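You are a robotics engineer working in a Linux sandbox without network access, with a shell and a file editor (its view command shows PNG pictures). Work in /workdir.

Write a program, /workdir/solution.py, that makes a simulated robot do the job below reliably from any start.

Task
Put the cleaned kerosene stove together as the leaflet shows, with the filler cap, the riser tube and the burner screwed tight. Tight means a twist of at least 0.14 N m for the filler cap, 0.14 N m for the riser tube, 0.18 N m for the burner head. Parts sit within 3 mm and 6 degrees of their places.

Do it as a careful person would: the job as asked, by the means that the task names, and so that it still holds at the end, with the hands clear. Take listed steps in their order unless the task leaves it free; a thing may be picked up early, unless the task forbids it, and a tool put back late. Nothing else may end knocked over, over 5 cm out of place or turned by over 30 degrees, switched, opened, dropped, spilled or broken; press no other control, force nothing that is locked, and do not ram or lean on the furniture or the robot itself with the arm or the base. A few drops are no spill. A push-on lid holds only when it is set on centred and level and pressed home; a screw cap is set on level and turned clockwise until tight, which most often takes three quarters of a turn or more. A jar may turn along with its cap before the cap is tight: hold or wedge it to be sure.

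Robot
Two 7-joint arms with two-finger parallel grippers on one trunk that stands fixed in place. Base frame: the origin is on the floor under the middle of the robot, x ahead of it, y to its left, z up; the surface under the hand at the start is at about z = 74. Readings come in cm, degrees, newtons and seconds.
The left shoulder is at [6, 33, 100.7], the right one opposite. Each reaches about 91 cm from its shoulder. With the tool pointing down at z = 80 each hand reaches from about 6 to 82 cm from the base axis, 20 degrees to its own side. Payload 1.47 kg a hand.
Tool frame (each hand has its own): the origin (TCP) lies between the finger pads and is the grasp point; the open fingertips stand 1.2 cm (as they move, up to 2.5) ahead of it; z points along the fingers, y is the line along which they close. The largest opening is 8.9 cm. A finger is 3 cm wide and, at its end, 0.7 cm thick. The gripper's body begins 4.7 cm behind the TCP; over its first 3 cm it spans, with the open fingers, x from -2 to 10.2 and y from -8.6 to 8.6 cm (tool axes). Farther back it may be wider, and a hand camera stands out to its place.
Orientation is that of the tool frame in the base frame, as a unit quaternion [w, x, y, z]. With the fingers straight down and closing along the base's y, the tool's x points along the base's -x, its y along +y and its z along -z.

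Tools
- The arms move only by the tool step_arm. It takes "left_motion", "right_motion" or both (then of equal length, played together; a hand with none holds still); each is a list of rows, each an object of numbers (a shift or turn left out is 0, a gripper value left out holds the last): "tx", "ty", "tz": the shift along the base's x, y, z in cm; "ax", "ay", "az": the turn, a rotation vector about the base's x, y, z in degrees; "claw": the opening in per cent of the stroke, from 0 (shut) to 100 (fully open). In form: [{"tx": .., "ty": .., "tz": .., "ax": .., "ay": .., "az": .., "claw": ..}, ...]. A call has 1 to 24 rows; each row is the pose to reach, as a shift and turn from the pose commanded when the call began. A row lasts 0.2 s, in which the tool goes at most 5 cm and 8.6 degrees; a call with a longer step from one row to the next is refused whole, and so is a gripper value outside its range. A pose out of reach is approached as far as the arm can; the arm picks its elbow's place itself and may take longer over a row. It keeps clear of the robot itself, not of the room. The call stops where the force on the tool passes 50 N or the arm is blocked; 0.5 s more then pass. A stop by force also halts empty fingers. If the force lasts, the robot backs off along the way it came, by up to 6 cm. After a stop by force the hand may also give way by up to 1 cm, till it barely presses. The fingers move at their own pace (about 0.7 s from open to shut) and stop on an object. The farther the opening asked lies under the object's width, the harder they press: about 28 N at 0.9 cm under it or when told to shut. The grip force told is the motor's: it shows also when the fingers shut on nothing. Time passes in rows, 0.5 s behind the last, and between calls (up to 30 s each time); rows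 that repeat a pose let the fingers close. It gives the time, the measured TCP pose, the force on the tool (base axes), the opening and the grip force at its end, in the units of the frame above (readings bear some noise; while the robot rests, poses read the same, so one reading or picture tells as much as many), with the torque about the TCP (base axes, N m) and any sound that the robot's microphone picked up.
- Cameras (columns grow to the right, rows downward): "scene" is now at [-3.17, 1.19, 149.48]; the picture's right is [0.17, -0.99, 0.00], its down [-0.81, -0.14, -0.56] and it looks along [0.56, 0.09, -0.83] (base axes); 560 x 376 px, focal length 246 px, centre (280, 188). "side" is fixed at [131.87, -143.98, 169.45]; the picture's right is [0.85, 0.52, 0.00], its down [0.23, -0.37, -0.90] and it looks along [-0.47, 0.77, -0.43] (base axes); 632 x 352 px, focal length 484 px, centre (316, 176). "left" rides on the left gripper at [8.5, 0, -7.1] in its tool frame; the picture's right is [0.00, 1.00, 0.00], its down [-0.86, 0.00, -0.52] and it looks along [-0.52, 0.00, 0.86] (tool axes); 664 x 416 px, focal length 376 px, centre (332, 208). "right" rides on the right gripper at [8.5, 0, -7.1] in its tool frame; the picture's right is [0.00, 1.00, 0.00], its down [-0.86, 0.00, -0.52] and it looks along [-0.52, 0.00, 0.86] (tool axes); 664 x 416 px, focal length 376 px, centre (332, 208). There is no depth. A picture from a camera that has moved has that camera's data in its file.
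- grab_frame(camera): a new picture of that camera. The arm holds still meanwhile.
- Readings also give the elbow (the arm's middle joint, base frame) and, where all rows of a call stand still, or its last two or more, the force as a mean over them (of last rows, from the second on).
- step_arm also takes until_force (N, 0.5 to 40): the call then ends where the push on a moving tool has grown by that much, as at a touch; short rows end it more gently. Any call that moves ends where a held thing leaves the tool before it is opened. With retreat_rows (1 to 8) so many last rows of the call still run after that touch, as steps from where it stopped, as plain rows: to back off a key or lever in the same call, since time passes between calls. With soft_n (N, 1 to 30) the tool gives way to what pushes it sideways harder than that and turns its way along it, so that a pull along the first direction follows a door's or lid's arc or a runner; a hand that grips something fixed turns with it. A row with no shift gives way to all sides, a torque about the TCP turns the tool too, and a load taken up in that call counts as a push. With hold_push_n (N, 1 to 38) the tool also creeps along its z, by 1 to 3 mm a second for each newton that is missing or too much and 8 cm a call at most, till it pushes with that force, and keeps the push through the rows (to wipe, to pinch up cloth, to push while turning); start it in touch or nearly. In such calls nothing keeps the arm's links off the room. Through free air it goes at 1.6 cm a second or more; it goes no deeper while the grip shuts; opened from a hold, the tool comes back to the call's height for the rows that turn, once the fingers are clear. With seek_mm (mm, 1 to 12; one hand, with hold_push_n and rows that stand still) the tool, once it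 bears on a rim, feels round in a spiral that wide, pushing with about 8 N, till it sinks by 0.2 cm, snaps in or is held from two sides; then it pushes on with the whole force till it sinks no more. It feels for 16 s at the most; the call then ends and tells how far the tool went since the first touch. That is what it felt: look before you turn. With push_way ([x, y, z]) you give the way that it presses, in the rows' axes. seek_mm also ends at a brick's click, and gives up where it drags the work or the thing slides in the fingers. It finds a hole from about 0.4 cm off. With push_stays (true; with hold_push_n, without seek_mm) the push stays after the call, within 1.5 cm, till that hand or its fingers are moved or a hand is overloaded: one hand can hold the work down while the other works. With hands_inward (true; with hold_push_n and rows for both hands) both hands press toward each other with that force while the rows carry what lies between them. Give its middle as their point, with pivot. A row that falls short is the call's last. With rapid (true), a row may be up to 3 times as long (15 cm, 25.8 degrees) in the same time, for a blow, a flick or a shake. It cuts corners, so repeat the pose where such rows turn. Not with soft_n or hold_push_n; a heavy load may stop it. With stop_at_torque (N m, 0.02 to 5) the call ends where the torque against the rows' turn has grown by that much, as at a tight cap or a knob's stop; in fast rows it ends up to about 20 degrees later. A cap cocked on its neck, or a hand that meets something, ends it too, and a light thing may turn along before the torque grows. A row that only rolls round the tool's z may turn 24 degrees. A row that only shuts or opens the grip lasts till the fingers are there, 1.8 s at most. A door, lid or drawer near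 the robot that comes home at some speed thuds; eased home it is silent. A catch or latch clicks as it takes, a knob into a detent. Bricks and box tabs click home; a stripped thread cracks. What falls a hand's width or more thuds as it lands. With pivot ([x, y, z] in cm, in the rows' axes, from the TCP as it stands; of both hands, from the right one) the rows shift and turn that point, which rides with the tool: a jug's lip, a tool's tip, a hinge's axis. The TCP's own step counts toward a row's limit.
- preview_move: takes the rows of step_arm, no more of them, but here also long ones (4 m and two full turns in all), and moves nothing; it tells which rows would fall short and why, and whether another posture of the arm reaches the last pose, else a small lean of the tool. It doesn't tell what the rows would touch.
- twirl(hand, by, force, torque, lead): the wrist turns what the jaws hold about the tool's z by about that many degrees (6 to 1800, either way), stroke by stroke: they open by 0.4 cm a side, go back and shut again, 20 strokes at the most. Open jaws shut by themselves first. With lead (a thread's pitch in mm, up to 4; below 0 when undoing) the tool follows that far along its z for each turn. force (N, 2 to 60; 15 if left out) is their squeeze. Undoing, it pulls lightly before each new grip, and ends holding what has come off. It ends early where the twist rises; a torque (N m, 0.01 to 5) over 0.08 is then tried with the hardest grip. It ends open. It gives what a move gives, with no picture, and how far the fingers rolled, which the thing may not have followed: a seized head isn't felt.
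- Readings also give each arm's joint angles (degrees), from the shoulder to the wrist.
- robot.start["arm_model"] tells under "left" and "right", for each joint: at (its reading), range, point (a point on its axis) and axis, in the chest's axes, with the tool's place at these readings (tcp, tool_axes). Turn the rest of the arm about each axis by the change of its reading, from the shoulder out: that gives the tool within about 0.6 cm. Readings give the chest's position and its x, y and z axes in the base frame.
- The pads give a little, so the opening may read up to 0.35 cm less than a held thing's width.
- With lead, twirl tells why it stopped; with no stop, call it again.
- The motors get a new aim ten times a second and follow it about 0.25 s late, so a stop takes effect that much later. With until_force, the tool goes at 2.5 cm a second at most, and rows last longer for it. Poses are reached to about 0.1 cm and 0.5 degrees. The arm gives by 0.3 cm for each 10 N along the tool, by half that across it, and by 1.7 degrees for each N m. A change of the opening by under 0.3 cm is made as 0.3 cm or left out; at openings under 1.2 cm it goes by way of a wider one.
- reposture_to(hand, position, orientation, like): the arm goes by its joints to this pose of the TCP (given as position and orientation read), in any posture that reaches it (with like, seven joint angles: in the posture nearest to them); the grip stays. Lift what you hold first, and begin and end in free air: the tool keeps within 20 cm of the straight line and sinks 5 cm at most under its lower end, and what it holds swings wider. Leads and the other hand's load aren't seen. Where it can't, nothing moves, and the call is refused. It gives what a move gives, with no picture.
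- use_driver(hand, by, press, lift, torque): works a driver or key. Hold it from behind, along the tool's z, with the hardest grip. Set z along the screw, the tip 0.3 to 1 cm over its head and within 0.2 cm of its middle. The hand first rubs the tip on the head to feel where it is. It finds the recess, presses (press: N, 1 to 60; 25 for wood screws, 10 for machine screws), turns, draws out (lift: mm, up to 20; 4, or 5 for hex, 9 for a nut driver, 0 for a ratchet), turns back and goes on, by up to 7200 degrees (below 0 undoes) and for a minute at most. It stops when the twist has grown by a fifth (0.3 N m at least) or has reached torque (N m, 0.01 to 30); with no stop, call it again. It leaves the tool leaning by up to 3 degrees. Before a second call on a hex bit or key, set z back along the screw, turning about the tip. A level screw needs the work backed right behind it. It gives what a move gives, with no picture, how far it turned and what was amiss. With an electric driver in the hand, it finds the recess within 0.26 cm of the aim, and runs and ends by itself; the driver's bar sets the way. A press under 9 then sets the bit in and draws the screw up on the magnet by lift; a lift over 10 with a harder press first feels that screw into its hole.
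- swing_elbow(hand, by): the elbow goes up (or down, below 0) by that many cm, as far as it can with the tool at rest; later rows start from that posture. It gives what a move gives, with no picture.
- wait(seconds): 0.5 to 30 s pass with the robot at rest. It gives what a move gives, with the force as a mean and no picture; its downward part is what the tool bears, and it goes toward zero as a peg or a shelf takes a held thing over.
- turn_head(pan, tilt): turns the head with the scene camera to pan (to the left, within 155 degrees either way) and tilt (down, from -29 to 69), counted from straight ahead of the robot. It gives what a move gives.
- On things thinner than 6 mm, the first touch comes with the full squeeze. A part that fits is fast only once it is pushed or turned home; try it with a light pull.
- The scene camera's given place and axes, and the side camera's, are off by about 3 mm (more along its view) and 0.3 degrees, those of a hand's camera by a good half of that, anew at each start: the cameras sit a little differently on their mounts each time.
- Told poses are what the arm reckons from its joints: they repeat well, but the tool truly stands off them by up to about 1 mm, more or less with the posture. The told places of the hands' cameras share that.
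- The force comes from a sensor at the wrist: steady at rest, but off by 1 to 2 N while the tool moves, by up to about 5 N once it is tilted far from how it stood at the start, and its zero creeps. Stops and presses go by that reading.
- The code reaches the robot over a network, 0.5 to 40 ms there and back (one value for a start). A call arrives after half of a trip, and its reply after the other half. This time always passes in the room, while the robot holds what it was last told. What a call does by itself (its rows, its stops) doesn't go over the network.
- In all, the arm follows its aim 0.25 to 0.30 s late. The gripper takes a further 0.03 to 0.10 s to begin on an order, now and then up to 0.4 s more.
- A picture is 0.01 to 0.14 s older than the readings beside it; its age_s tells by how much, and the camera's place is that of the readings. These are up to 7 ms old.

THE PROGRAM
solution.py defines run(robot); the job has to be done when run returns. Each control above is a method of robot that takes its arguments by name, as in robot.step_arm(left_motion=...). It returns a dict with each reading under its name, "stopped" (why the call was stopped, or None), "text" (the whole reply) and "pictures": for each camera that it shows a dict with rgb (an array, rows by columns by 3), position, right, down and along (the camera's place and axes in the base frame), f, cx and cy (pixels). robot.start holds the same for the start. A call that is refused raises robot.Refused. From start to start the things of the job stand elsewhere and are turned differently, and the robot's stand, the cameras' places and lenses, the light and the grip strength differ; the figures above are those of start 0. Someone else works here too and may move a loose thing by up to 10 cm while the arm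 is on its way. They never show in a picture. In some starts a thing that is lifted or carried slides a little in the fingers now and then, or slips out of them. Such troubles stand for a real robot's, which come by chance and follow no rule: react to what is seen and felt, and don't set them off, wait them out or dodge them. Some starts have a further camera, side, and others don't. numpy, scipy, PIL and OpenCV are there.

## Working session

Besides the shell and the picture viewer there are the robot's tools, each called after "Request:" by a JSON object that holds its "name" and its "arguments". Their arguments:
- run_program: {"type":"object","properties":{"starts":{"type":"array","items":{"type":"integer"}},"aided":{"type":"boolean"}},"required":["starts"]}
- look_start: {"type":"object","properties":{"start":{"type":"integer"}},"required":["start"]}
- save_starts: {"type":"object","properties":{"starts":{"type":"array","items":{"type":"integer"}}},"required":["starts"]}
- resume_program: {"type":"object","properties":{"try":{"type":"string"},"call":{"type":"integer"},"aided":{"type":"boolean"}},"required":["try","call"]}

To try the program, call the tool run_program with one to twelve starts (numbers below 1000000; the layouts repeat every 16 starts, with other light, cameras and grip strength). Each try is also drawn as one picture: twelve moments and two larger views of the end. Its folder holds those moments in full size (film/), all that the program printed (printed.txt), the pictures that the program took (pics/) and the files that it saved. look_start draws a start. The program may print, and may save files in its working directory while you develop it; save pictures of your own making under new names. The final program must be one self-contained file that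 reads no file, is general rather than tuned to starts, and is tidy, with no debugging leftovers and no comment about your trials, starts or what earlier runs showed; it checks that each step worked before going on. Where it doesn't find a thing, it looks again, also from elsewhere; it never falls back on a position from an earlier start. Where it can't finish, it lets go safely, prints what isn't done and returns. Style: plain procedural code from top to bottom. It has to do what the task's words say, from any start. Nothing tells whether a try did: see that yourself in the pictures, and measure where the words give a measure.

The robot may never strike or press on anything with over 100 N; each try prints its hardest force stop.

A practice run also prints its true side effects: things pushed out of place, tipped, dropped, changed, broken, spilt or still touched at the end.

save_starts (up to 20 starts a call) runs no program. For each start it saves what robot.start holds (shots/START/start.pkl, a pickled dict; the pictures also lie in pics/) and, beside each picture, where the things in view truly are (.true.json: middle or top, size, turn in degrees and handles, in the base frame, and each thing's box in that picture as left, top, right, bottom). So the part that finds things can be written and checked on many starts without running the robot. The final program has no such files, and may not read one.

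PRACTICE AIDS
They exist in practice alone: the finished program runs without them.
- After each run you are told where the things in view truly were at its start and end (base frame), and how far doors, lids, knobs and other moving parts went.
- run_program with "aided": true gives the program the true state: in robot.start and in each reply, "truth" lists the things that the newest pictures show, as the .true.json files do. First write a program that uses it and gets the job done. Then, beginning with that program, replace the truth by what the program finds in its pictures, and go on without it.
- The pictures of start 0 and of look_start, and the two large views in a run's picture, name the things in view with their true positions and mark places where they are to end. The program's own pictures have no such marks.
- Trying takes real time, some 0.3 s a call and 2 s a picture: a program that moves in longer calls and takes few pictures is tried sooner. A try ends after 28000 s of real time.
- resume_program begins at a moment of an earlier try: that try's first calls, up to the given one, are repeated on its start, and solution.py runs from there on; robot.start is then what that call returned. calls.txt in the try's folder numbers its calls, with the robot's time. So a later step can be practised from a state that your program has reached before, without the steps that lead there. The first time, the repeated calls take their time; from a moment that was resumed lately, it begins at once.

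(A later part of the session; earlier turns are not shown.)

```bash
cd /workdir && ls && ls src dev runs | head -100 && cat runs/014_start2/log.txt | head -200
```

```text
dev
pics
runs
shots
solution.py
src
start0
tmp
dev:
ba.py
base.py
build.sh
data.py
dbg.py
e1.py
e2.py
e3.py
e4.py
e5.py
e6.py
e7.py
e8.py
kin.py
lab.py
m_common.py
m_fing.py
m_parts.py
m_tank.py
m_tank2.py
show.py
sv.py
t_search.py
t_show.py
t_survey.py
vz.py

runs:
002_start11
003_start0
004_start0
005_start2
007_start2
008_start11
009_start0
009_start10
009_start11
009_start2
010_start1
010_start12
010_start13
010_start14
010_start15
010_start3
010_start4
010_start5
010_start6
010_start7
010_start8
010_start9
011_start2
012_start2
013_start2
014_start2

src:
00_head.py
10_geom.py
20_shapes.py
30_fit.py
35_search.py
40_arms.py
45_camera.py
50_travel.py
55_survey.py
60_grasp.py
70_mount.py
36 repo r  p[ 40.89 -29.12  85.41] f[0.1 0.  0.1] m[0. 0. 0.] g8.89/0 
37 look right
  seen filler cap 0.81 [ 40.93 -29.05  75.57] tilt 0.1
38 repo r  p[ 40.92 -29.05  85.44] f[0.1 0.1 0. ] m[-0.02  0.01  0.  ] g8.89/0 
39 step r  p[ 40.92 -29.05  85.44] f[0.1 0.  0. ] m[-0.01  0.    0.  ] g6.40/0 
40 step r  p[ 40.96 -29.06  82.67] f[-0.1  0.   0.1] m[-0.01 -0.01  0.01] g6.40/0 
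41 look right
  seen filler cap 0.62 [ 40.94 -29.    75.62] tilt 0.1
42 step r  p[ 40.91 -29.05  81.26] f[ 0.  -0.1  0.1] m[ 0.02  0.   -0.01] g4.88/0 
43 step r  p[ 41.03 -29.05  81.26] f[0. 0. 0.] m[0.   0.01 0.  ] g4.88/0 
44 step r  p[ 41.06 -29.15  81.17] f[-0.1  0.   0.1] m[ 0.   -0.02 -0.01] g4.88/0 
45 step r  p[ 40.9  -29.05  81.28] f[-0.2 -0.1  0. ] m[ 0.01 -0.03  0.  ] g4.88/0 
46 step r {'until_force': 4} p[ 40.99 -29.03  77.67] f[ 0.1 -0.1  0. ] m[0.01 0.   0.  ] g4.88/0 
47 step r  p[ 40.97 -29.05  77.79] f[-0.1 -0.3  0.4] m[ 0.02  0.   -0.01] g2.92/26 
took filler cap None 2.92 2.86 [ 0.   -0.01 -0.05]
48 step r  p[ 40.97 -29.05  83.77] f[-0.2 -0.2 -0.9] m[ 0.02 -0.03 -0.01] g2.92/26 
49 repo r  p[49.28  3.91 88.41] f[-0.1  0.4 -0.7] m[-0.04 -0.02  0.  ] g2.85/24 
50 look right
in hand 0.56 [-0.02 -0.    0.06] [-0.07  0.59  0.  ]
51 repo r  p[49.25  3.9  88.39] f[-0.1 -0.2 -0.9] m[ 0.03 -0.02 -0.01] g2.85/24 
52 look right
in hand 0.6 [-0.03 -0.01  0.06] [-0.17 -0.56 -0.  ]
  seen tank 0.62 [47.42  9.55 79.31] tilt 0.1
53 step r  p[49.28  3.89 85.87] f[-0.2 -0.1 -0.7] m[ 0.01 -0.02 -0.01] g2.85/24 
54 step r  p[49.4   3.91 85.98] f[-0.1 -0.1 -0.8] m[ 0.01 -0.02  0.  ] g2.85/24 
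55 step r  p[49.29  3.88 85.94] f[-0.1 -0.1 -0.7] m[ 0.01 -0.02  0.  ] g2.85/24 
== checkpoint over filler cap call 55
56 step r {'until_force': 5} p[49.37  3.88 84.91] f[ 0.1 -0.1 -0.1] m[ 0.   -0.01  0.  ] g2.85/24 stopped in row 6 (right hand): the force on the tool changed by as much as was asked; the 
put filler cap height -0.09 True
57 step r  p[49.37  3.88 84.91] f[-0.1  0.   0. ] m[ 0.01 -0.02 -0.01] g3.74/0 
58 step r  p[49.39  3.89 89.91] f[-0.2 -0.2 -0.3] m[ 0.02 -0.04 -0.01] g3.74/0 
== checkpoint put filler cap call 58
brace 4 0.35 (30, 35, 40, 0)
59 step l  p[ 23.86  51.84 112.  ] f[0.1 0.  0. ] m[ 0.    0.01 -0.01] g1.05/0 
60 step l  p[ 23.88  51.86 121.98] f[0.3 0.  0. ] m[0.01 0.05 0.  ] g1.05/0 
61 repo l  p[ 53.18  13.95 121.94] f[0.1 0.2 0.1] m[-0.02  0.01 -0.01] g1.05/0 
62 step l  p[53.11 13.93 86.61] f[0.1 0.1 0.2] m[ 0.    0.01 -0.01] g1.05/0 
63 step l {'until_force': 5} p[53.35 14.15 82.9 ] f[0.9 2.4 1. ] m[ 0.06 -0.03 -0.03] g1.05/0 stopped in row 12 (left hand): the force on the tool changed by as much as was asked; the 
64 step l {'hold_push_n': 18, 'push_way': [0, 0, -1], 'push_stays': True} p[53.6  14.24 82.64] f[ 0.2  5.8 17. ] m[ 0.11  0.22 -0.09] g1.05/1 
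sector 195 [ 0.2  0.3  0.3  0.2  0.3  0.3  0.3  0.3  0.3  0.3  0.3  0.3  0.3  0.3  0.3  0.2  0.1  0.1  0.1 -0.  -0.   0.   0.1  0.2]
65 repo r  p[49.24  3.9  89.92] f[ 0.  -0.1 -0.2] m[ 0.01  0.   -0.01] g3.74/0 
66 step r  p[49.22  3.9  89.94] f[-0.1  0.  -0.1] m[ 0.   -0.02 -0.01] g5.85/0 
67 look right
68 repo r  p[49.27  3.89 89.98] f[-0.2  0.   0. ] m[-0.02 -0.04  0.  ] g5.85/0 
69 look right
  seen tank 0.46 [47.42  9.47 79.37] tilt 0.1
on stud 0.53 [-0.08  0.04  0.57] 0.9
== checkpoint tighten filler cap call 69
70 step r  p[49.36  3.72 86.85] f[-0.2  0.   0. ] m[ 0.   -0.03  0.  ] g3.74/0 
71 step r  p[49.21  3.8  86.9 ] f[-0.3  0.  -0.1] m[ 0.   -0.05 -0.01] g3.74/0 
72 step r  p[49.29  3.84 86.89] f[-0.2  0.  -0.2] m[-0.01 -0.03  0.  ] g3.74/0 
73 step r  p[49.27  3.74 86.91] f[-0.1  0.2 -0.1] m[-0.03 -0.02  0.  ] g3.74/0 
74 step r  p[49.27  3.82 84.93] f[-0.1  0.  -0.1] m[ 0.   -0.03 -0.01] g3.74/0 
75 step r  p[49.26  3.81 84.93] f[ 0.2 -0.1 -0.1] m[-0.01 -0.03 -0.02] g2.92/28 
76 step r {'stop_at_torque': 0.1} p[49.26  3.8  84.84] f[ 1.  -0.2  0.1] m[-0.02 -0.04  0.02] g2.92/28 
77 step r  p[49.24  3.8  84.86] f[-0.1  0.1  0.1] m[-0.02 -0.02  0.  ] g3.71/0 
78 step r  p[49.26  3.82 84.74] f[-0.1  0.1 -0.2] m[-0.02 -0.02 -0.01] g3.71/0 
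79 step r  p[49.29  3.81 84.78] f[ 0.4  0.1 -0.1] m[-0.04  0.    0.01] g2.96/27 
80 step r {'stop_at_torque': 0.1} p[49.29  3.77 84.73] f[0.7 0.2 0.1] m[-0.02 -0.04 -0.01] g2.96/28 
81 step r  p[49.3   3.82 84.75] f[-0.2  0.2  0.1] m[-0.03 -0.03 -0.01] g3.78/0 
82 step r  p[49.25  3.76 84.82] f[-0.2  0.   0.1] m[-0.01 -0.03 -0.01] g3.78/0 
83 step r  p[49.25  3.76 84.84] f[ 0.1 -0.1  0. ] m[-0.01 -0.06 -0.01] g2.85/25 
84 step r {'stop_at_torque': 0.1} p[49.24  3.75 84.78] f[-2.6 -1.1  0.9] m[ 0.   -0.03  0.02] g2.85/24 
85 step r  p[49.25  3.78 84.7 ] f[-0.3  0.1  0.2] m[-0.02 -0.05 -0.01] g3.74/0 
86 step r  p[49.29  3.78 84.72] f[-0.2  0.1 -0.4] m[-0.02 -0.04 -0.02] g3.74/0 
87 step r  p[49.25  3.74 84.74] f[-1.3 -1.4  0.5] m[-0.03 -0.02 -0.02] g2.92/27 
88 step r {'stop_at_torque': 0.1} p[49.23  3.74 84.68] f[-2.9 -1.3  0.3] m[-0.05  0.    0.03] g2.92/27 
89 step r  p[49.33  3.8  84.76] f[-0.2  0.1 -0.2] m[-0.02 -0.04 -0.01] g3.74/0 
90 step r  p[49.17  3.76 84.71] f[-0.2  0.  -0.2] m[ 0.   -0.04 -0.01] g3.74/0 
91 step r  p[49.19  3.8  84.66] f[0.1 0.3 0.3] m[ 0.01 -0.08  0.  ] g2.96/28 
92 step r {'stop_at_torque': 0.1} p[49.27  3.69 84.6 ] f[ 0.4 -2.5  0.3] m[ 0.03 -0.04  0.03] g2.96/28 
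93 step r  p[49.2   3.79 84.61] f[-0.1  0.   0. ] m[-0.01 -0.02 -0.01] g3.74/0 
94 step r  p[49.3   3.79 84.69] f[-0.3  0.1 -0.1] m[-0.01 -0.05 -0.01] g3.78/0 
95 step r  p[49.22  3.75 84.65] f[-2.3 -1.8  0.1] m[-0.03 -0.01 -0.03] g2.85/25 
96 step r {'stop_at_torque': 0.1} p[49.25  3.72 84.6 ] f[-2.5 -1.6  0.5] m[-0.12  0.    0.02] g2.85/24 
97 step r  p[49.32  3.82 84.62] f[-0.2  0.  -0.1] m[-0.01 -0.04  0.  ] g3.74/0 
98 step r  p[49.27  3.78 84.57] f[-0.3  0.1 -0.2] m[-0.02 -0.05 -0.01] g3.74/0 
99 step r  p[49.21  3.76 84.59] f[-1.2 -0.9  0.2] m[-0.04 -0.01 -0.01] g2.92/28 
100 step r {'stop_at_torque': 0.1} p[49.28  3.7  84.53] f[ 0.8 -0.1 -0.2] m[-0.02 -0.02  0.02] g2.92/27 
101 step r  p[49.26  3.71 84.55] f[-0.2  0.1  0. ] m[-0.01 -0.03  0.  ] g3.74/0 
102 step r  p[49.22  3.78 84.53] f[-0.3  0.   0. ] m[-0.01 -0.06 -0.01] g3.74/0 
103 step r  p[49.24  3.76 84.54] f[-2.5 -1.4  0.8] m[-0.04 -0.01  0.  ] g2.96/28 
104 step r {'stop_at_torque': 0.1} p[49.32  3.69 84.48] f[ 0.1 -3.4 -0.1] m[ 0.01 -0.04  0.02] g2.96/28 
105 step r  p[49.28  3.82 84.46] f[-0.3  0.  -0.2] m[-0.01 -0.04 -0.01] g3.74/0 
106 step r  p[49.25  3.83 84.47] f[-0.2 -0.1 -0.3] m[ 0.02 -0.03  0.  ] g3.74/0 
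107 step r  p[49.2   3.79 84.51] f[-0.8 -0.7  0. ] m[-0.03 -0.02 -0.01] g2.85/24 
108 step r {'stop_at_torque': 0.1} p[49.31  3.75 84.46] f[ 1.2 -0.7 -0.2] m[ 0.    0.   -0.02] g2.85/24 stopped in row 18 (right hand): the torque grew by the amount asked; the commanded pose is
109 step r  p[49.31  3.75 84.46] f[ 1.3 -0.2 -0.1] m[-0.02  0.    0.11] g2.85/24 
   twist 20.7 0.11
110 step r  p[49.31  3.74 84.46] f[ 1.1 -0.1  0. ] m[-0.01 -0.04  0.11] g2.85/25 
   twist 18.8 0.11
111 step r  p[49.31  3.74 84.46] f[ 0.9 -0.2 -0.2] m[-0.03 -0.04  0.15] g2.85/24 
   twist 16.7 0.15
112 step r  p[49.3   3.74 84.46] f[ 1.  -0.4 -0.1] m[-0.02 -0.04  0.17] g2.85/24 
   twist 14.9 0.17
113 step r  p[49.3   3.73 84.46] f[ 0.9 -0.2 -0.2] m[-0.03 -0.03  0.18] g2.85/24 
   twist 12.9 0.18
114 step r  p[49.3   3.73 84.46] f[ 0.7 -0.2 -0.1] m[-0.02 -0.07  0.2 ] g2.85/24 
   twist 10.7 0.2
115 step r  p[49.3   3.73 84.46] f[ 1.   0.  -0.1] m[-0.02 -0.04  0.22] g2.85/24 
   twist 9.1 0.22
116 step r  p[49.29  3.73 84.45] f[ 0.9 -0.1 -0.2] m[-0.02 -0.02  0.21] g2.85/24 
   twist 7.1 0.21
117 step r  p[49.29  3.73 84.45] f[ 1.1 -0.1 -0.3] m[-0.05 -0.01  0.22] g2.85/24 
   twist 5.0 0.22
118 step r  p[49.29  3.72 84.45] f[-2.2 -1.4 -0.2] m[-0.01 -0.01  0.23] g2.85/25 
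   twist 2.8 0.23
119 step r  p[49.29  3.71 84.45] f[-2.4 -1.8  0. ] m[ 0.03 -0.04  0.25] g2.85/24 
   twist 1.0 0.25
120 step r  p[49.32  3.71 84.45] f[-2.1 -1.2 -0.2] m[-0.07  0.02  0.25] g2.89/25 
   twist -1.1 0.25
121 step r  p[49.3   3.72 84.46] f[-0.2  0.  -0.3] m[ 0.01 -0.04  0.  ] g3.74/0 
122 step r  p[49.39  3.73 89.47] f[-0.1  0.1 -0.3] m[-0.02 -0.02 -0.01] g3.74/0 
123 step l  p[53.15 13.93 86.41] f[ 0.1  0.2 -0.4] m[-0.06  0.04 -0.03] g1.05/0 
124 step l  p[ 53.14  14.02 111.96] f[ 0.2  0.2 -0.2] m[-0.05  0.03 -0.02] g1.05/0 
125 repo l  p[ 23.89  51.95 112.07] f[ 0.4 -0.1 -0.2] m[ 0.03  0.08 -0.01] g1.05/0 
126 step r  p[49.35  3.69 89.96] f[-0.2  0.3 -0.4] m[-0.05 -0.04  0.  ] g3.74/0 
127 repo r  p[49.28  3.76 90.01] f[ 0.   0.3 -0.1] m[-0.04  0.    0.  ] g3.74/0 
128 step r  p[49.27  3.76 89.98] f[-0.2  0.2 -0.3] m[-0.03 -0.03  0.  ] g8.89/0 
129 look right
130 repo r  p[49.22  3.72 89.99] f[-0.4  0.3 -0.1] m[-0.06 -0.06 -0.01] g8.89/0 
131 look right
  seen tank 0.49 [47.07  9.09 79.35] tilt 0.2
CHECK filler cap 0.51 [-0.03  0.04  0.04] 0.4
== checkpoint done filler cap call 131
132 repo r  p[ 24.05 -52.09 112.02] f[-0.1  0.2 -0.3] m[-0.02 -0.02  0.  ] g8.89/0 
133 repo l  p[42.19 36.21 99.12] f[ 0.4  0.  -0.2] m[ 0.    0.07 -0.02] g1.05/0 
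134 step l  p[42.23 36.23 99.13] f[ 0.3 -0.1 -0.4] m[ 0.01  0.06 -0.02] g8.89/0 
135 look left
  seen pump plunger 0.72 [43.17 35.23 78.59] tilt 24.0
136 repo l  p[40.8  38.26 99.13] f[ 0.4  0.  -0.1] m[ 0.    0.06 -0.04] g8.89/0 
137 step l  p[40.81 38.25 99.13] f[ 0.4 -0.1 -0.2] m[ 0.    0.06 -0.03] g5.89/0 
138 step l  p[40.84 38.23 87.1 ] f[ 0.3  0.  -0.2] m[ 0.    0.05 -0.03] g5.89/0 
139 look left
  seen pump plunger 0.28 [43.12 35.35 78.84] tilt 23.9
140 step l  p[41.09 37.79 85.93] f[ 0.5  0.1 -0.1] m[-0.01  0.1  -0.04] g4.37/0 
141 step l {'until_force': 4} p[41.88 36.61 82.79] f[ 0.4  0.  -0.2] m[-0.01  0.07 -0.03] g4.37/0 
142 step l  p[41.88 36.61 82.8 ] f[ 0.5 -0.2  0. ] m[-0.01  0.04 -0.03] g2.50/27 
took pump plunger None 2.5 2.38 [-0.11  0.   -0.03]
143 step l  p[41.89 36.66 88.81] f[ 0.3  0.  -0.6] m[-0.01  0.06 -0.04] g2.50/27 
144 step l  p[ 41.91  36.65 107.04] f[ 0.5  0.  -0.7] m[-0.02  0.08 -0.04] g2.50/27 
145 repo l  p[ 31.14  12.06 107.  ] f[ 0.4 -0.1 -0.6] m[0.01 0.06 0.  ] g2.50/27 
146 step l  p[31.16 12.21 92.01] f[ 0.2 -0.2 -0.4] m[0.02 0.06 0.02] g2.50/26 
147 look left
in hand 0.14 [0.   0.   0.04] [-0.13 -1.02  0.  ]
148 repo l  p[31.27 12.15 92.14] f[ 0.6 -0.3 -0.6] m[0.03 0.08 0.01] g2.50/27 
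149 look left
in hand 0.19 [ 0.   -0.01  0.02] [ 0.31  0.64 -0.04]
  seen tank 0.48 [47.15  9.26 79.4 ] tilt 0.1
150 step l  p[32.57 11.99 90.62] f[ 0.5 -0.1 -0.4] m[0.01 0.08 0.  ] g2.50/27 
151 step l  p[32.62 12.1  90.56] f[ 0.4 -0.2 -0.4] m[0.02 0.07 0.01] g2.50/27 
152 step l  p[32.67 12.   90.55] f[ 0.5 -0.2 -0.5] m[0.03 0.07 0.01] g2.50/27 
153 step l  p[32.55 12.09 90.56] f[ 0.5 -0.2 -0.4] m[0.02 0.09 0.  ] g2.50/27 
== checkpoint over pump plunger call 153
154 step l {'until_force': 5} p[34.71 11.55 88.05] f[ 0.1 -0.1  0.1] m[ 0.    0.07 -0.01] g2.50/27 stopped in row 14 (left hand): the force on the tool changed by as much as was asked; the 
put pump plunger height 1.15 True
155 step l  p[34.71 11.61 88.07] f[ 0.6 -0.1 -0.2] m[0.02 0.08 0.  ] g3.35/0 
156 step l  p[31.53 12.25 91.83] f[ 0.7 -0.2 -0.2] m[0.02 0.09 0.  ] g3.35/0 
== checkpoint put pump plunger call 156
157 step l  p[31.53 12.29 95.03] f[ 0.4 -0.1 -0.3] m[ 0.    0.05 -0.01] g3.35/0 
158 repo l  p[37.44 10.87 95.04] f[ 0.5 -0.1 -0.3] m[ 0.03  0.08 -0.02] g3.35/0 
159 step l  p[37.42 10.87 95.04] f[ 0.2 -0.2 -0.2] m[ 0.03  0.05 -0.01] g8.89/0 
160 look left
161 repo l  p[37.44 10.9  95.06] f[ 0.4 -0.2 -0.1] m[ 0.03  0.08 -0.02] g8.89/0 
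162 look left
  seen tank 0.34 [47.1   9.3  79.41] tilt 0.1
CHECK pump plunger 0.15 [-0.06 -0.01  0.07] 0.4
== checkpoint done pump plunger call 162
```

```bash
cd /workdir && wc -l src/*.py && cat src/00_head.py src/10_geom.py src/20_shapes.py
```

```text
   15 src/00_head.py
  105 src/10_geom.py
  108 src/20_shapes.py
  142 src/30_fit.py
  225 src/35_search.py
  139 src/40_arms.py
   38 src/45_camera.py
   98 src/50_travel.py
   73 src/55_survey.py
  154 src/60_grasp.py
  177 src/70_mount.py
 1274 total
"""Puts the kerosene stove together in the order of its leaflet.

The hand cameras are calibrated on the fingers. Every part is found by fitting
its shape to the edges in their pictures: before it is taken, in the fingers,
and again where it has been put.
"""
import cv2
import numpy as np
from scipy import ndimage
from scipy.spatial import cKDTree
from scipy.spatial.transform import Rotation


STATE = {}   # the robot, its last reply, and what is known about each hand
POSES = {}   # where each thing was last seen
# ------------------------------------------------------------------ geometry
# Lengths are in cm and angles in degrees. A pose is a 4 x 4 matrix.

X, Y, Z = np.eye(3)


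def unit(v):
    return np.asarray(v, float) / max(np.linalg.norm(v), 1e-12)


def rot(axis, degrees):
    return cv2.Rodrigues(unit(axis) * np.radians(degrees))[0]


def rotvec(R):
    return np.degrees(Rotation.from_matrix(R).as_rotvec())


def frame(R=np.eye(3), p=(0, 0, 0)):
    T = np.eye(4)
    T[:3, :3], T[:3, 3] = R, p
    return T


def shift(*p):
    return frame(p=np.ravel(p))


def turn(axis, degrees):
    return frame(rot(axis, degrees))


def apply(T, points):
    return np.asarray(points, float) @ T[:3, :3].T + T[:3, 3]


def angle(a, b):
    return np.degrees(np.arccos(np.clip(unit(a) @ unit(b), -1, 1)))


def heading(v):
    return np.degrees(np.arctan2(v[1], v[0]))


def swing(a, b):
    """The shortest rotation that takes direction a to direction b."""
    axis = np.cross(a, b)
    if np.linalg.norm(axis) < 1e-9:
        axis = np.cross(a, [0.6, 0.8, 0.01])
    return rot(axis, angle(a, b))


def lathe(profile, T=np.eye(4), n=36):
    """A solid of revolution about z from a closed, anticlockwise (r, z) outline."""
    r, z = np.array(profile, float).T
    a = 2 * np.pi * np.arange(n) / n
    V = np.stack([np.outer(r, np.cos(a)), np.outer(r, np.sin(a)), np.outer(z, np.ones(n))], -1)
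    F = []
    for i in range(len(r)):
        j = (i + 1) % len(r)
        for k in range(n):
            m = (k + 1) % n
            if r[i] > 0:
                F.append((i * n + k, i * n + m, j * n + m * (r[j] > 0)))
            if r[j] > 0:
                F.append((i * n + k * (r[i] > 0), j * n + m, j * n + k))
    return apply(T, V.reshape(-1, 3)), np.array(F)


def prism(outline, y0, y1, T=np.eye(4)):
    """A convex, anticlockwise (x, z) outline, drawn out from y0 to y1."""
    n = len(outline)
    V = [(x, y, z) for y in sorted((y0, y1)) for x, z in outline]
    F = [f for i in range(1, n - 1) for f in ((0, i, i + 1), (n, n + i + 1, n + i))]
    F += [f for i in range(n) for j in [(i + 1) % n] for f in ((i, n + i, n + j), (i, n + j, j))]
    return apply(T, V), np.array(F)


def box(x0, x1, y0, y1, z0, z1, T=np.eye(4)):
    return prism([(x0, z0), (x1, z0), (x1, z1), (x0, z1)], y0, y1, T)


def mesh(*solids):
    """Joins solids and lists their edges, each with the two faces that meet there."""
    starts = np.cumsum([0] + [len(v) for v, _ in solids])
    V = np.vstack([v for v, _ in solids])
    F = np.vstack([f + s for (_, f), s in zip(solids, starts)])
    N = np.cross(V[F[:, 1]] - V[F[:, 0]], V[F[:, 2]] - V[F[:, 0]])
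    N /= np.linalg.norm(N, axis=1)[:, None] + 1e-12
    owner = {(f[i], f[(i + 1) % 3]): k for k, f in enumerate(F.tolist()) for i in range(3)}
    E = np.array([(i, j, k, owner[j, i]) for (i, j), k in owner.items() if i < j])
    bend = (N[E[:, 2]] * N[E[:, 3]]).sum(1)
    keep = bend < 0.99999
    return {'V': V, 'F': F, 'N': N, 'E': E[keep], 'sharp': bend[keep] < 0.8}



def surface(shape, spacing):
    """Points all over a mesh, about spacing apart."""
    corners = shape['V'][shape['F']]
    area = np.linalg.norm(np.cross(corners[:, 1] - corners[:, 0], corners[:, 2] - corners[:, 0]), axis=1)
    chance = np.random.default_rng(0)
    faces = chance.choice(len(area), int(4 * area.sum() / spacing ** 2), p=area / area.sum())
    points = np.r_[shape['V'], (chance.dirichlet([1, 1, 1], len(faces))[:, None] @ corners[faces])[:, 0]]
    return points[np.unique(np.round(points / spacing), axis=0, return_index=True)[1]]
# -------------------------------------------------------------------- shapes
# A part's origin is the middle of its foot and its z points up as it is mounted.

TABLE = 74.0
PLATE = 0.8
LEGS = ('first leg', 'second leg', 'third leg')

PROFILES = {
    'filler cap': [(0.55, 0), (1.42, 0), (1.42, 1.4), (0.9, 1.52), (0, 1.6), (0, 1.2), (0.55, 1.2)],
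    'pump plunger': [(0, 0), (0.69, 0), (0.69, 0.85), (0.27, 0.85), (0.27, 2.57), (0.4, 2.57), (0.68, 2.97),
                     (0.68, 3.96), (1.13, 3.96), (1.13, 4.57), (0.27, 4.57), (0.27, 5.57), (0.78, 5.57),
                     (1.19, 5.87), (1.19, 7.0), (0.76, 7.27), (0, 7.28)],
    'riser tube': [(0.55, 0), (1.32, 0), (1.32, 1.8), (0.68, 2.2), (0.68, 3.0), (1.07, 3.19), (1.07, 3.4),
                   (0.37, 3.4), (0.37, 4.54), (0.27, 4.69), (0, 4.69), (0, 1.2), (0.55, 1.2)],
    'spirit cup': [(0.45, 0), (2.69, 0), (2.69, 1.2), (2.5, 1.2), (2.5, 0.16), (0.45, 0.16)],
    'burner head': [(0.4, 0), (1.29, 0), (1.29, 0.4), (0.9, 0.72), (0.9, 1.35), (1.7, 2.1), (1.7, 3.2), (2.68, 3.2),
                    (2.68, 3.5), (2.09, 3.5), (2.09, 4.68), (1.89, 4.9), (1.25, 4.9), (1.12, 4.75), (1.12, 3.65),
                    (0, 3.65), (0, 1.0), (0.4, 1.0)],
    'flame ring': [(2.2, 0), (2.49, 0), (2.49, 1.8), (2.2, 1.8)],
    'flame cap': [(0, 0), (1.0, 0), (1.0, 0.7), (1.5, 0.7), (1.69, 1.0), (1.18, 1.23), (1.18, 2.07), (0.94, 2.23),
                  (0, 2.31)],
    'pan ring': [(6.19, 0), (8.89, 0), (8.89, 0.98), (8.39, 0.98), (8.29, 0.72), (6.8, 0.72), (6.7, 0.98), (6.19, 0.98)],
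    'tank body': [(0, 0), (7.4, 0), (7.4, 0.6), (8.36, 1.08), (8.36, 4.19), (7.7, 5.08), (5.6, 6.6), (2.8, 7.45), (0, 7.7)],
}

# Places in the tank's frame, whose x points the way of the pump tube.
FILLER_NECK = turn(Z, 120) @ shift(6.0, 0, 7.3)
CENTRE_NECK = shift(0, 0, 8.3)
PUMP_MOUTH = shift(9.2, 0, 9.92) @ turn(Y, 40)
SOCKETS = [turn(Z, a) @ shift(9.3, 0, 5.05) @ turn(Z, 180) for a in (60, 180, 300)]
RACK_SLOTS = [shift(0, y, PLATE) @ turn(Y, 1.4) for y in (-5.5, 0, 5.5)]


def neck(radius, T):
    return lathe([(0, -1.6), (radius, -1.6), (radius, 0), (0.49, 0), (0.49, 0.86), (0.39, 1.0), (0, 1.0)], T, 24)


def socket(T):
    outer = [(-0.83, -0.6), (1.0, -0.6), (1.0, 0.6), (-0.83, 0.6)]
    inner = [(-0.53, -0.28), (0.53, -0.28), (0.53, 0.28), (-0.53, 0.28)]
    V = [(x, y, z) for ring, z in ((outer, -3.97), (outer, 0), (inner, 0), (inner, -3.97)) for x, y in ring]
    F = []
    for a in range(4):
        for k in range(4):
            b, m = (a + 1) % 4, (k + 1) % 4
            F += [(4 * a + k, 4 * a + m, 4 * b + m), (4 * a + k, 4 * b + m, 4 * b + k)]
    return apply(T, V), np.array(F)


def leg(T=np.eye(4)):
    """The bar, the arm that bears the pan ring (along x) and the horn above it."""
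    return [prism(points, -0.24, 0.24, T) for points in (
        [(-0.3, 0), (0.3, 0), (0.49, 0.6), (0.49, 17.67), (-0.49, 17.67), (-0.49, 0.6)],
        [(0.49, 16.5), (3.99, 17.2), (3.99, 17.67), (0.49, 17.67)],
        [(-0.49, 17.67), (0.1, 17.67), (0.1, 18.2), (-0.32, 19.08), (-0.49, 19.08)])]


SOLIDS = {name: [lathe(profile, n=30 if np.max(profile) < 8 else 66)] for name, profile in PROFILES.items()}
SOLIDS['tank fittings'] = [neck(1.31, CENTRE_NECK), neck(1.21, FILLER_NECK), *map(socket, SOCKETS),
                           lathe([(0, -5), (1.07, -5), (1.07, 0), (0.8, 0), (0.8, -4), (0, -4)], PUMP_MOUTH, 24)]
SOLIDS['tank'] = SOLIDS['tank body'] + SOLIDS['tank fittings']
SOLIDS['leg'] = leg()
SOLIDS['rack blocks'] = [box(-1.59, 1.59, -7.48, 7.48, PLATE, 3.8), box(7.2, 10.8, -12.8, -9.2, PLATE, 3.8)]
SOLIDS['rack'] = SOLIDS['rack blocks'] + [box(-4.95, 12.95, -14.95, 8.95, 0, PLATE)]
SOLIDS['board'] = [box(-17, 17, -12.5, 12.5, 0, PLATE), box(3.5, 4.5, -9, 9, PLATE, 1.6), box(10.5, 11.5, -7, 7, PLATE, 1.6)]
SHAPES = {name: mesh(*solids) for name, solids in SOLIDS.items()}
POINTS = {name: surface(shape, 0.35 if np.ptp(shape['V']) < 10 or name == 'leg' else 0.6) for name, shape in SHAPES.items()}
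PLATES = {'board': ((-17, -12.5), (17, 12.5)), 'rack': ((-4.95, -14.95), (12.95, 8.95))}


def kind(name):
    return 'leg' if name in LEGS else name


def fingertip(gap):
    """How far the fingertips stand ahead of the TCP; the linkage swings them on an arc."""
    return np.sqrt(5.5 ** 2 - (gap / 2 - 0.95) ** 2) - 3.0


def rounded(half, z0, z1):
    c = 0.21
    return [(-half, z0), (half, z0), (half, z1 - c), (half - c, z1), (c - half, z1), (-half, z1 - c)]


def finger_shape(gap):
    tip, y, solids = fingertip(gap), gap / 2, []
    for s in (-1, 1):
        solids += [prism(rounded(1.47, tip - 3.8, tip - 0.128), s * y, s * (y + 0.204)),
                   prism(rounded(1.544, tip - 3.9, tip), s * (y + 0.205), s * (y + 0.696)),
                   box(-0.733, 0.733, s * (y + 0.697), s * (y + 1.396), tip - 3.9, tip - 1.112)]
    return mesh(*solids)


def knuckle_shape(gap):
    tip, y = fingertip(gap), gap / 2
    return mesh(*[box(-1.6, 1.6, s * (y + 0.3), s * (y + 3.2), tip - 7, tip - 3.5) for s in (-1, 1)])


def hand_boxes(gap):
    """Boxes (low corner, high corner) in the tool frame that hold the hand; the first two are the fingertips."""
    tip, y = fingertip(gap), gap / 2
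    pairs = [((-1.55, y, tip - 4), (1.55, y + 0.7, tip)), ((-0.8, y, tip - 4), (0.8, y + 1.4, tip - 1.1)),
             ((-1.6, y, tip - 6), (1.6, y + 2.7, tip - 3.1))]
    boxes = [b for lo, hi in pairs for b in ((lo, hi), ((lo[0], -hi[1], lo[2]), (hi[0], -lo[1], hi[2])))]
    wide = max(y + 4.2, 5.6)
    return np.array(boxes + [((-2, -wide, -11), (2, wide, -4.7)), ((-3.9, -4.5, -16), (3.9, 4.5, -7.7)),
                             ((0, -2.6, -11), (10.3, 2.6, -5.6)), ((-4.8, -4.8, -28), (4.8, 4.8, -15))])
```

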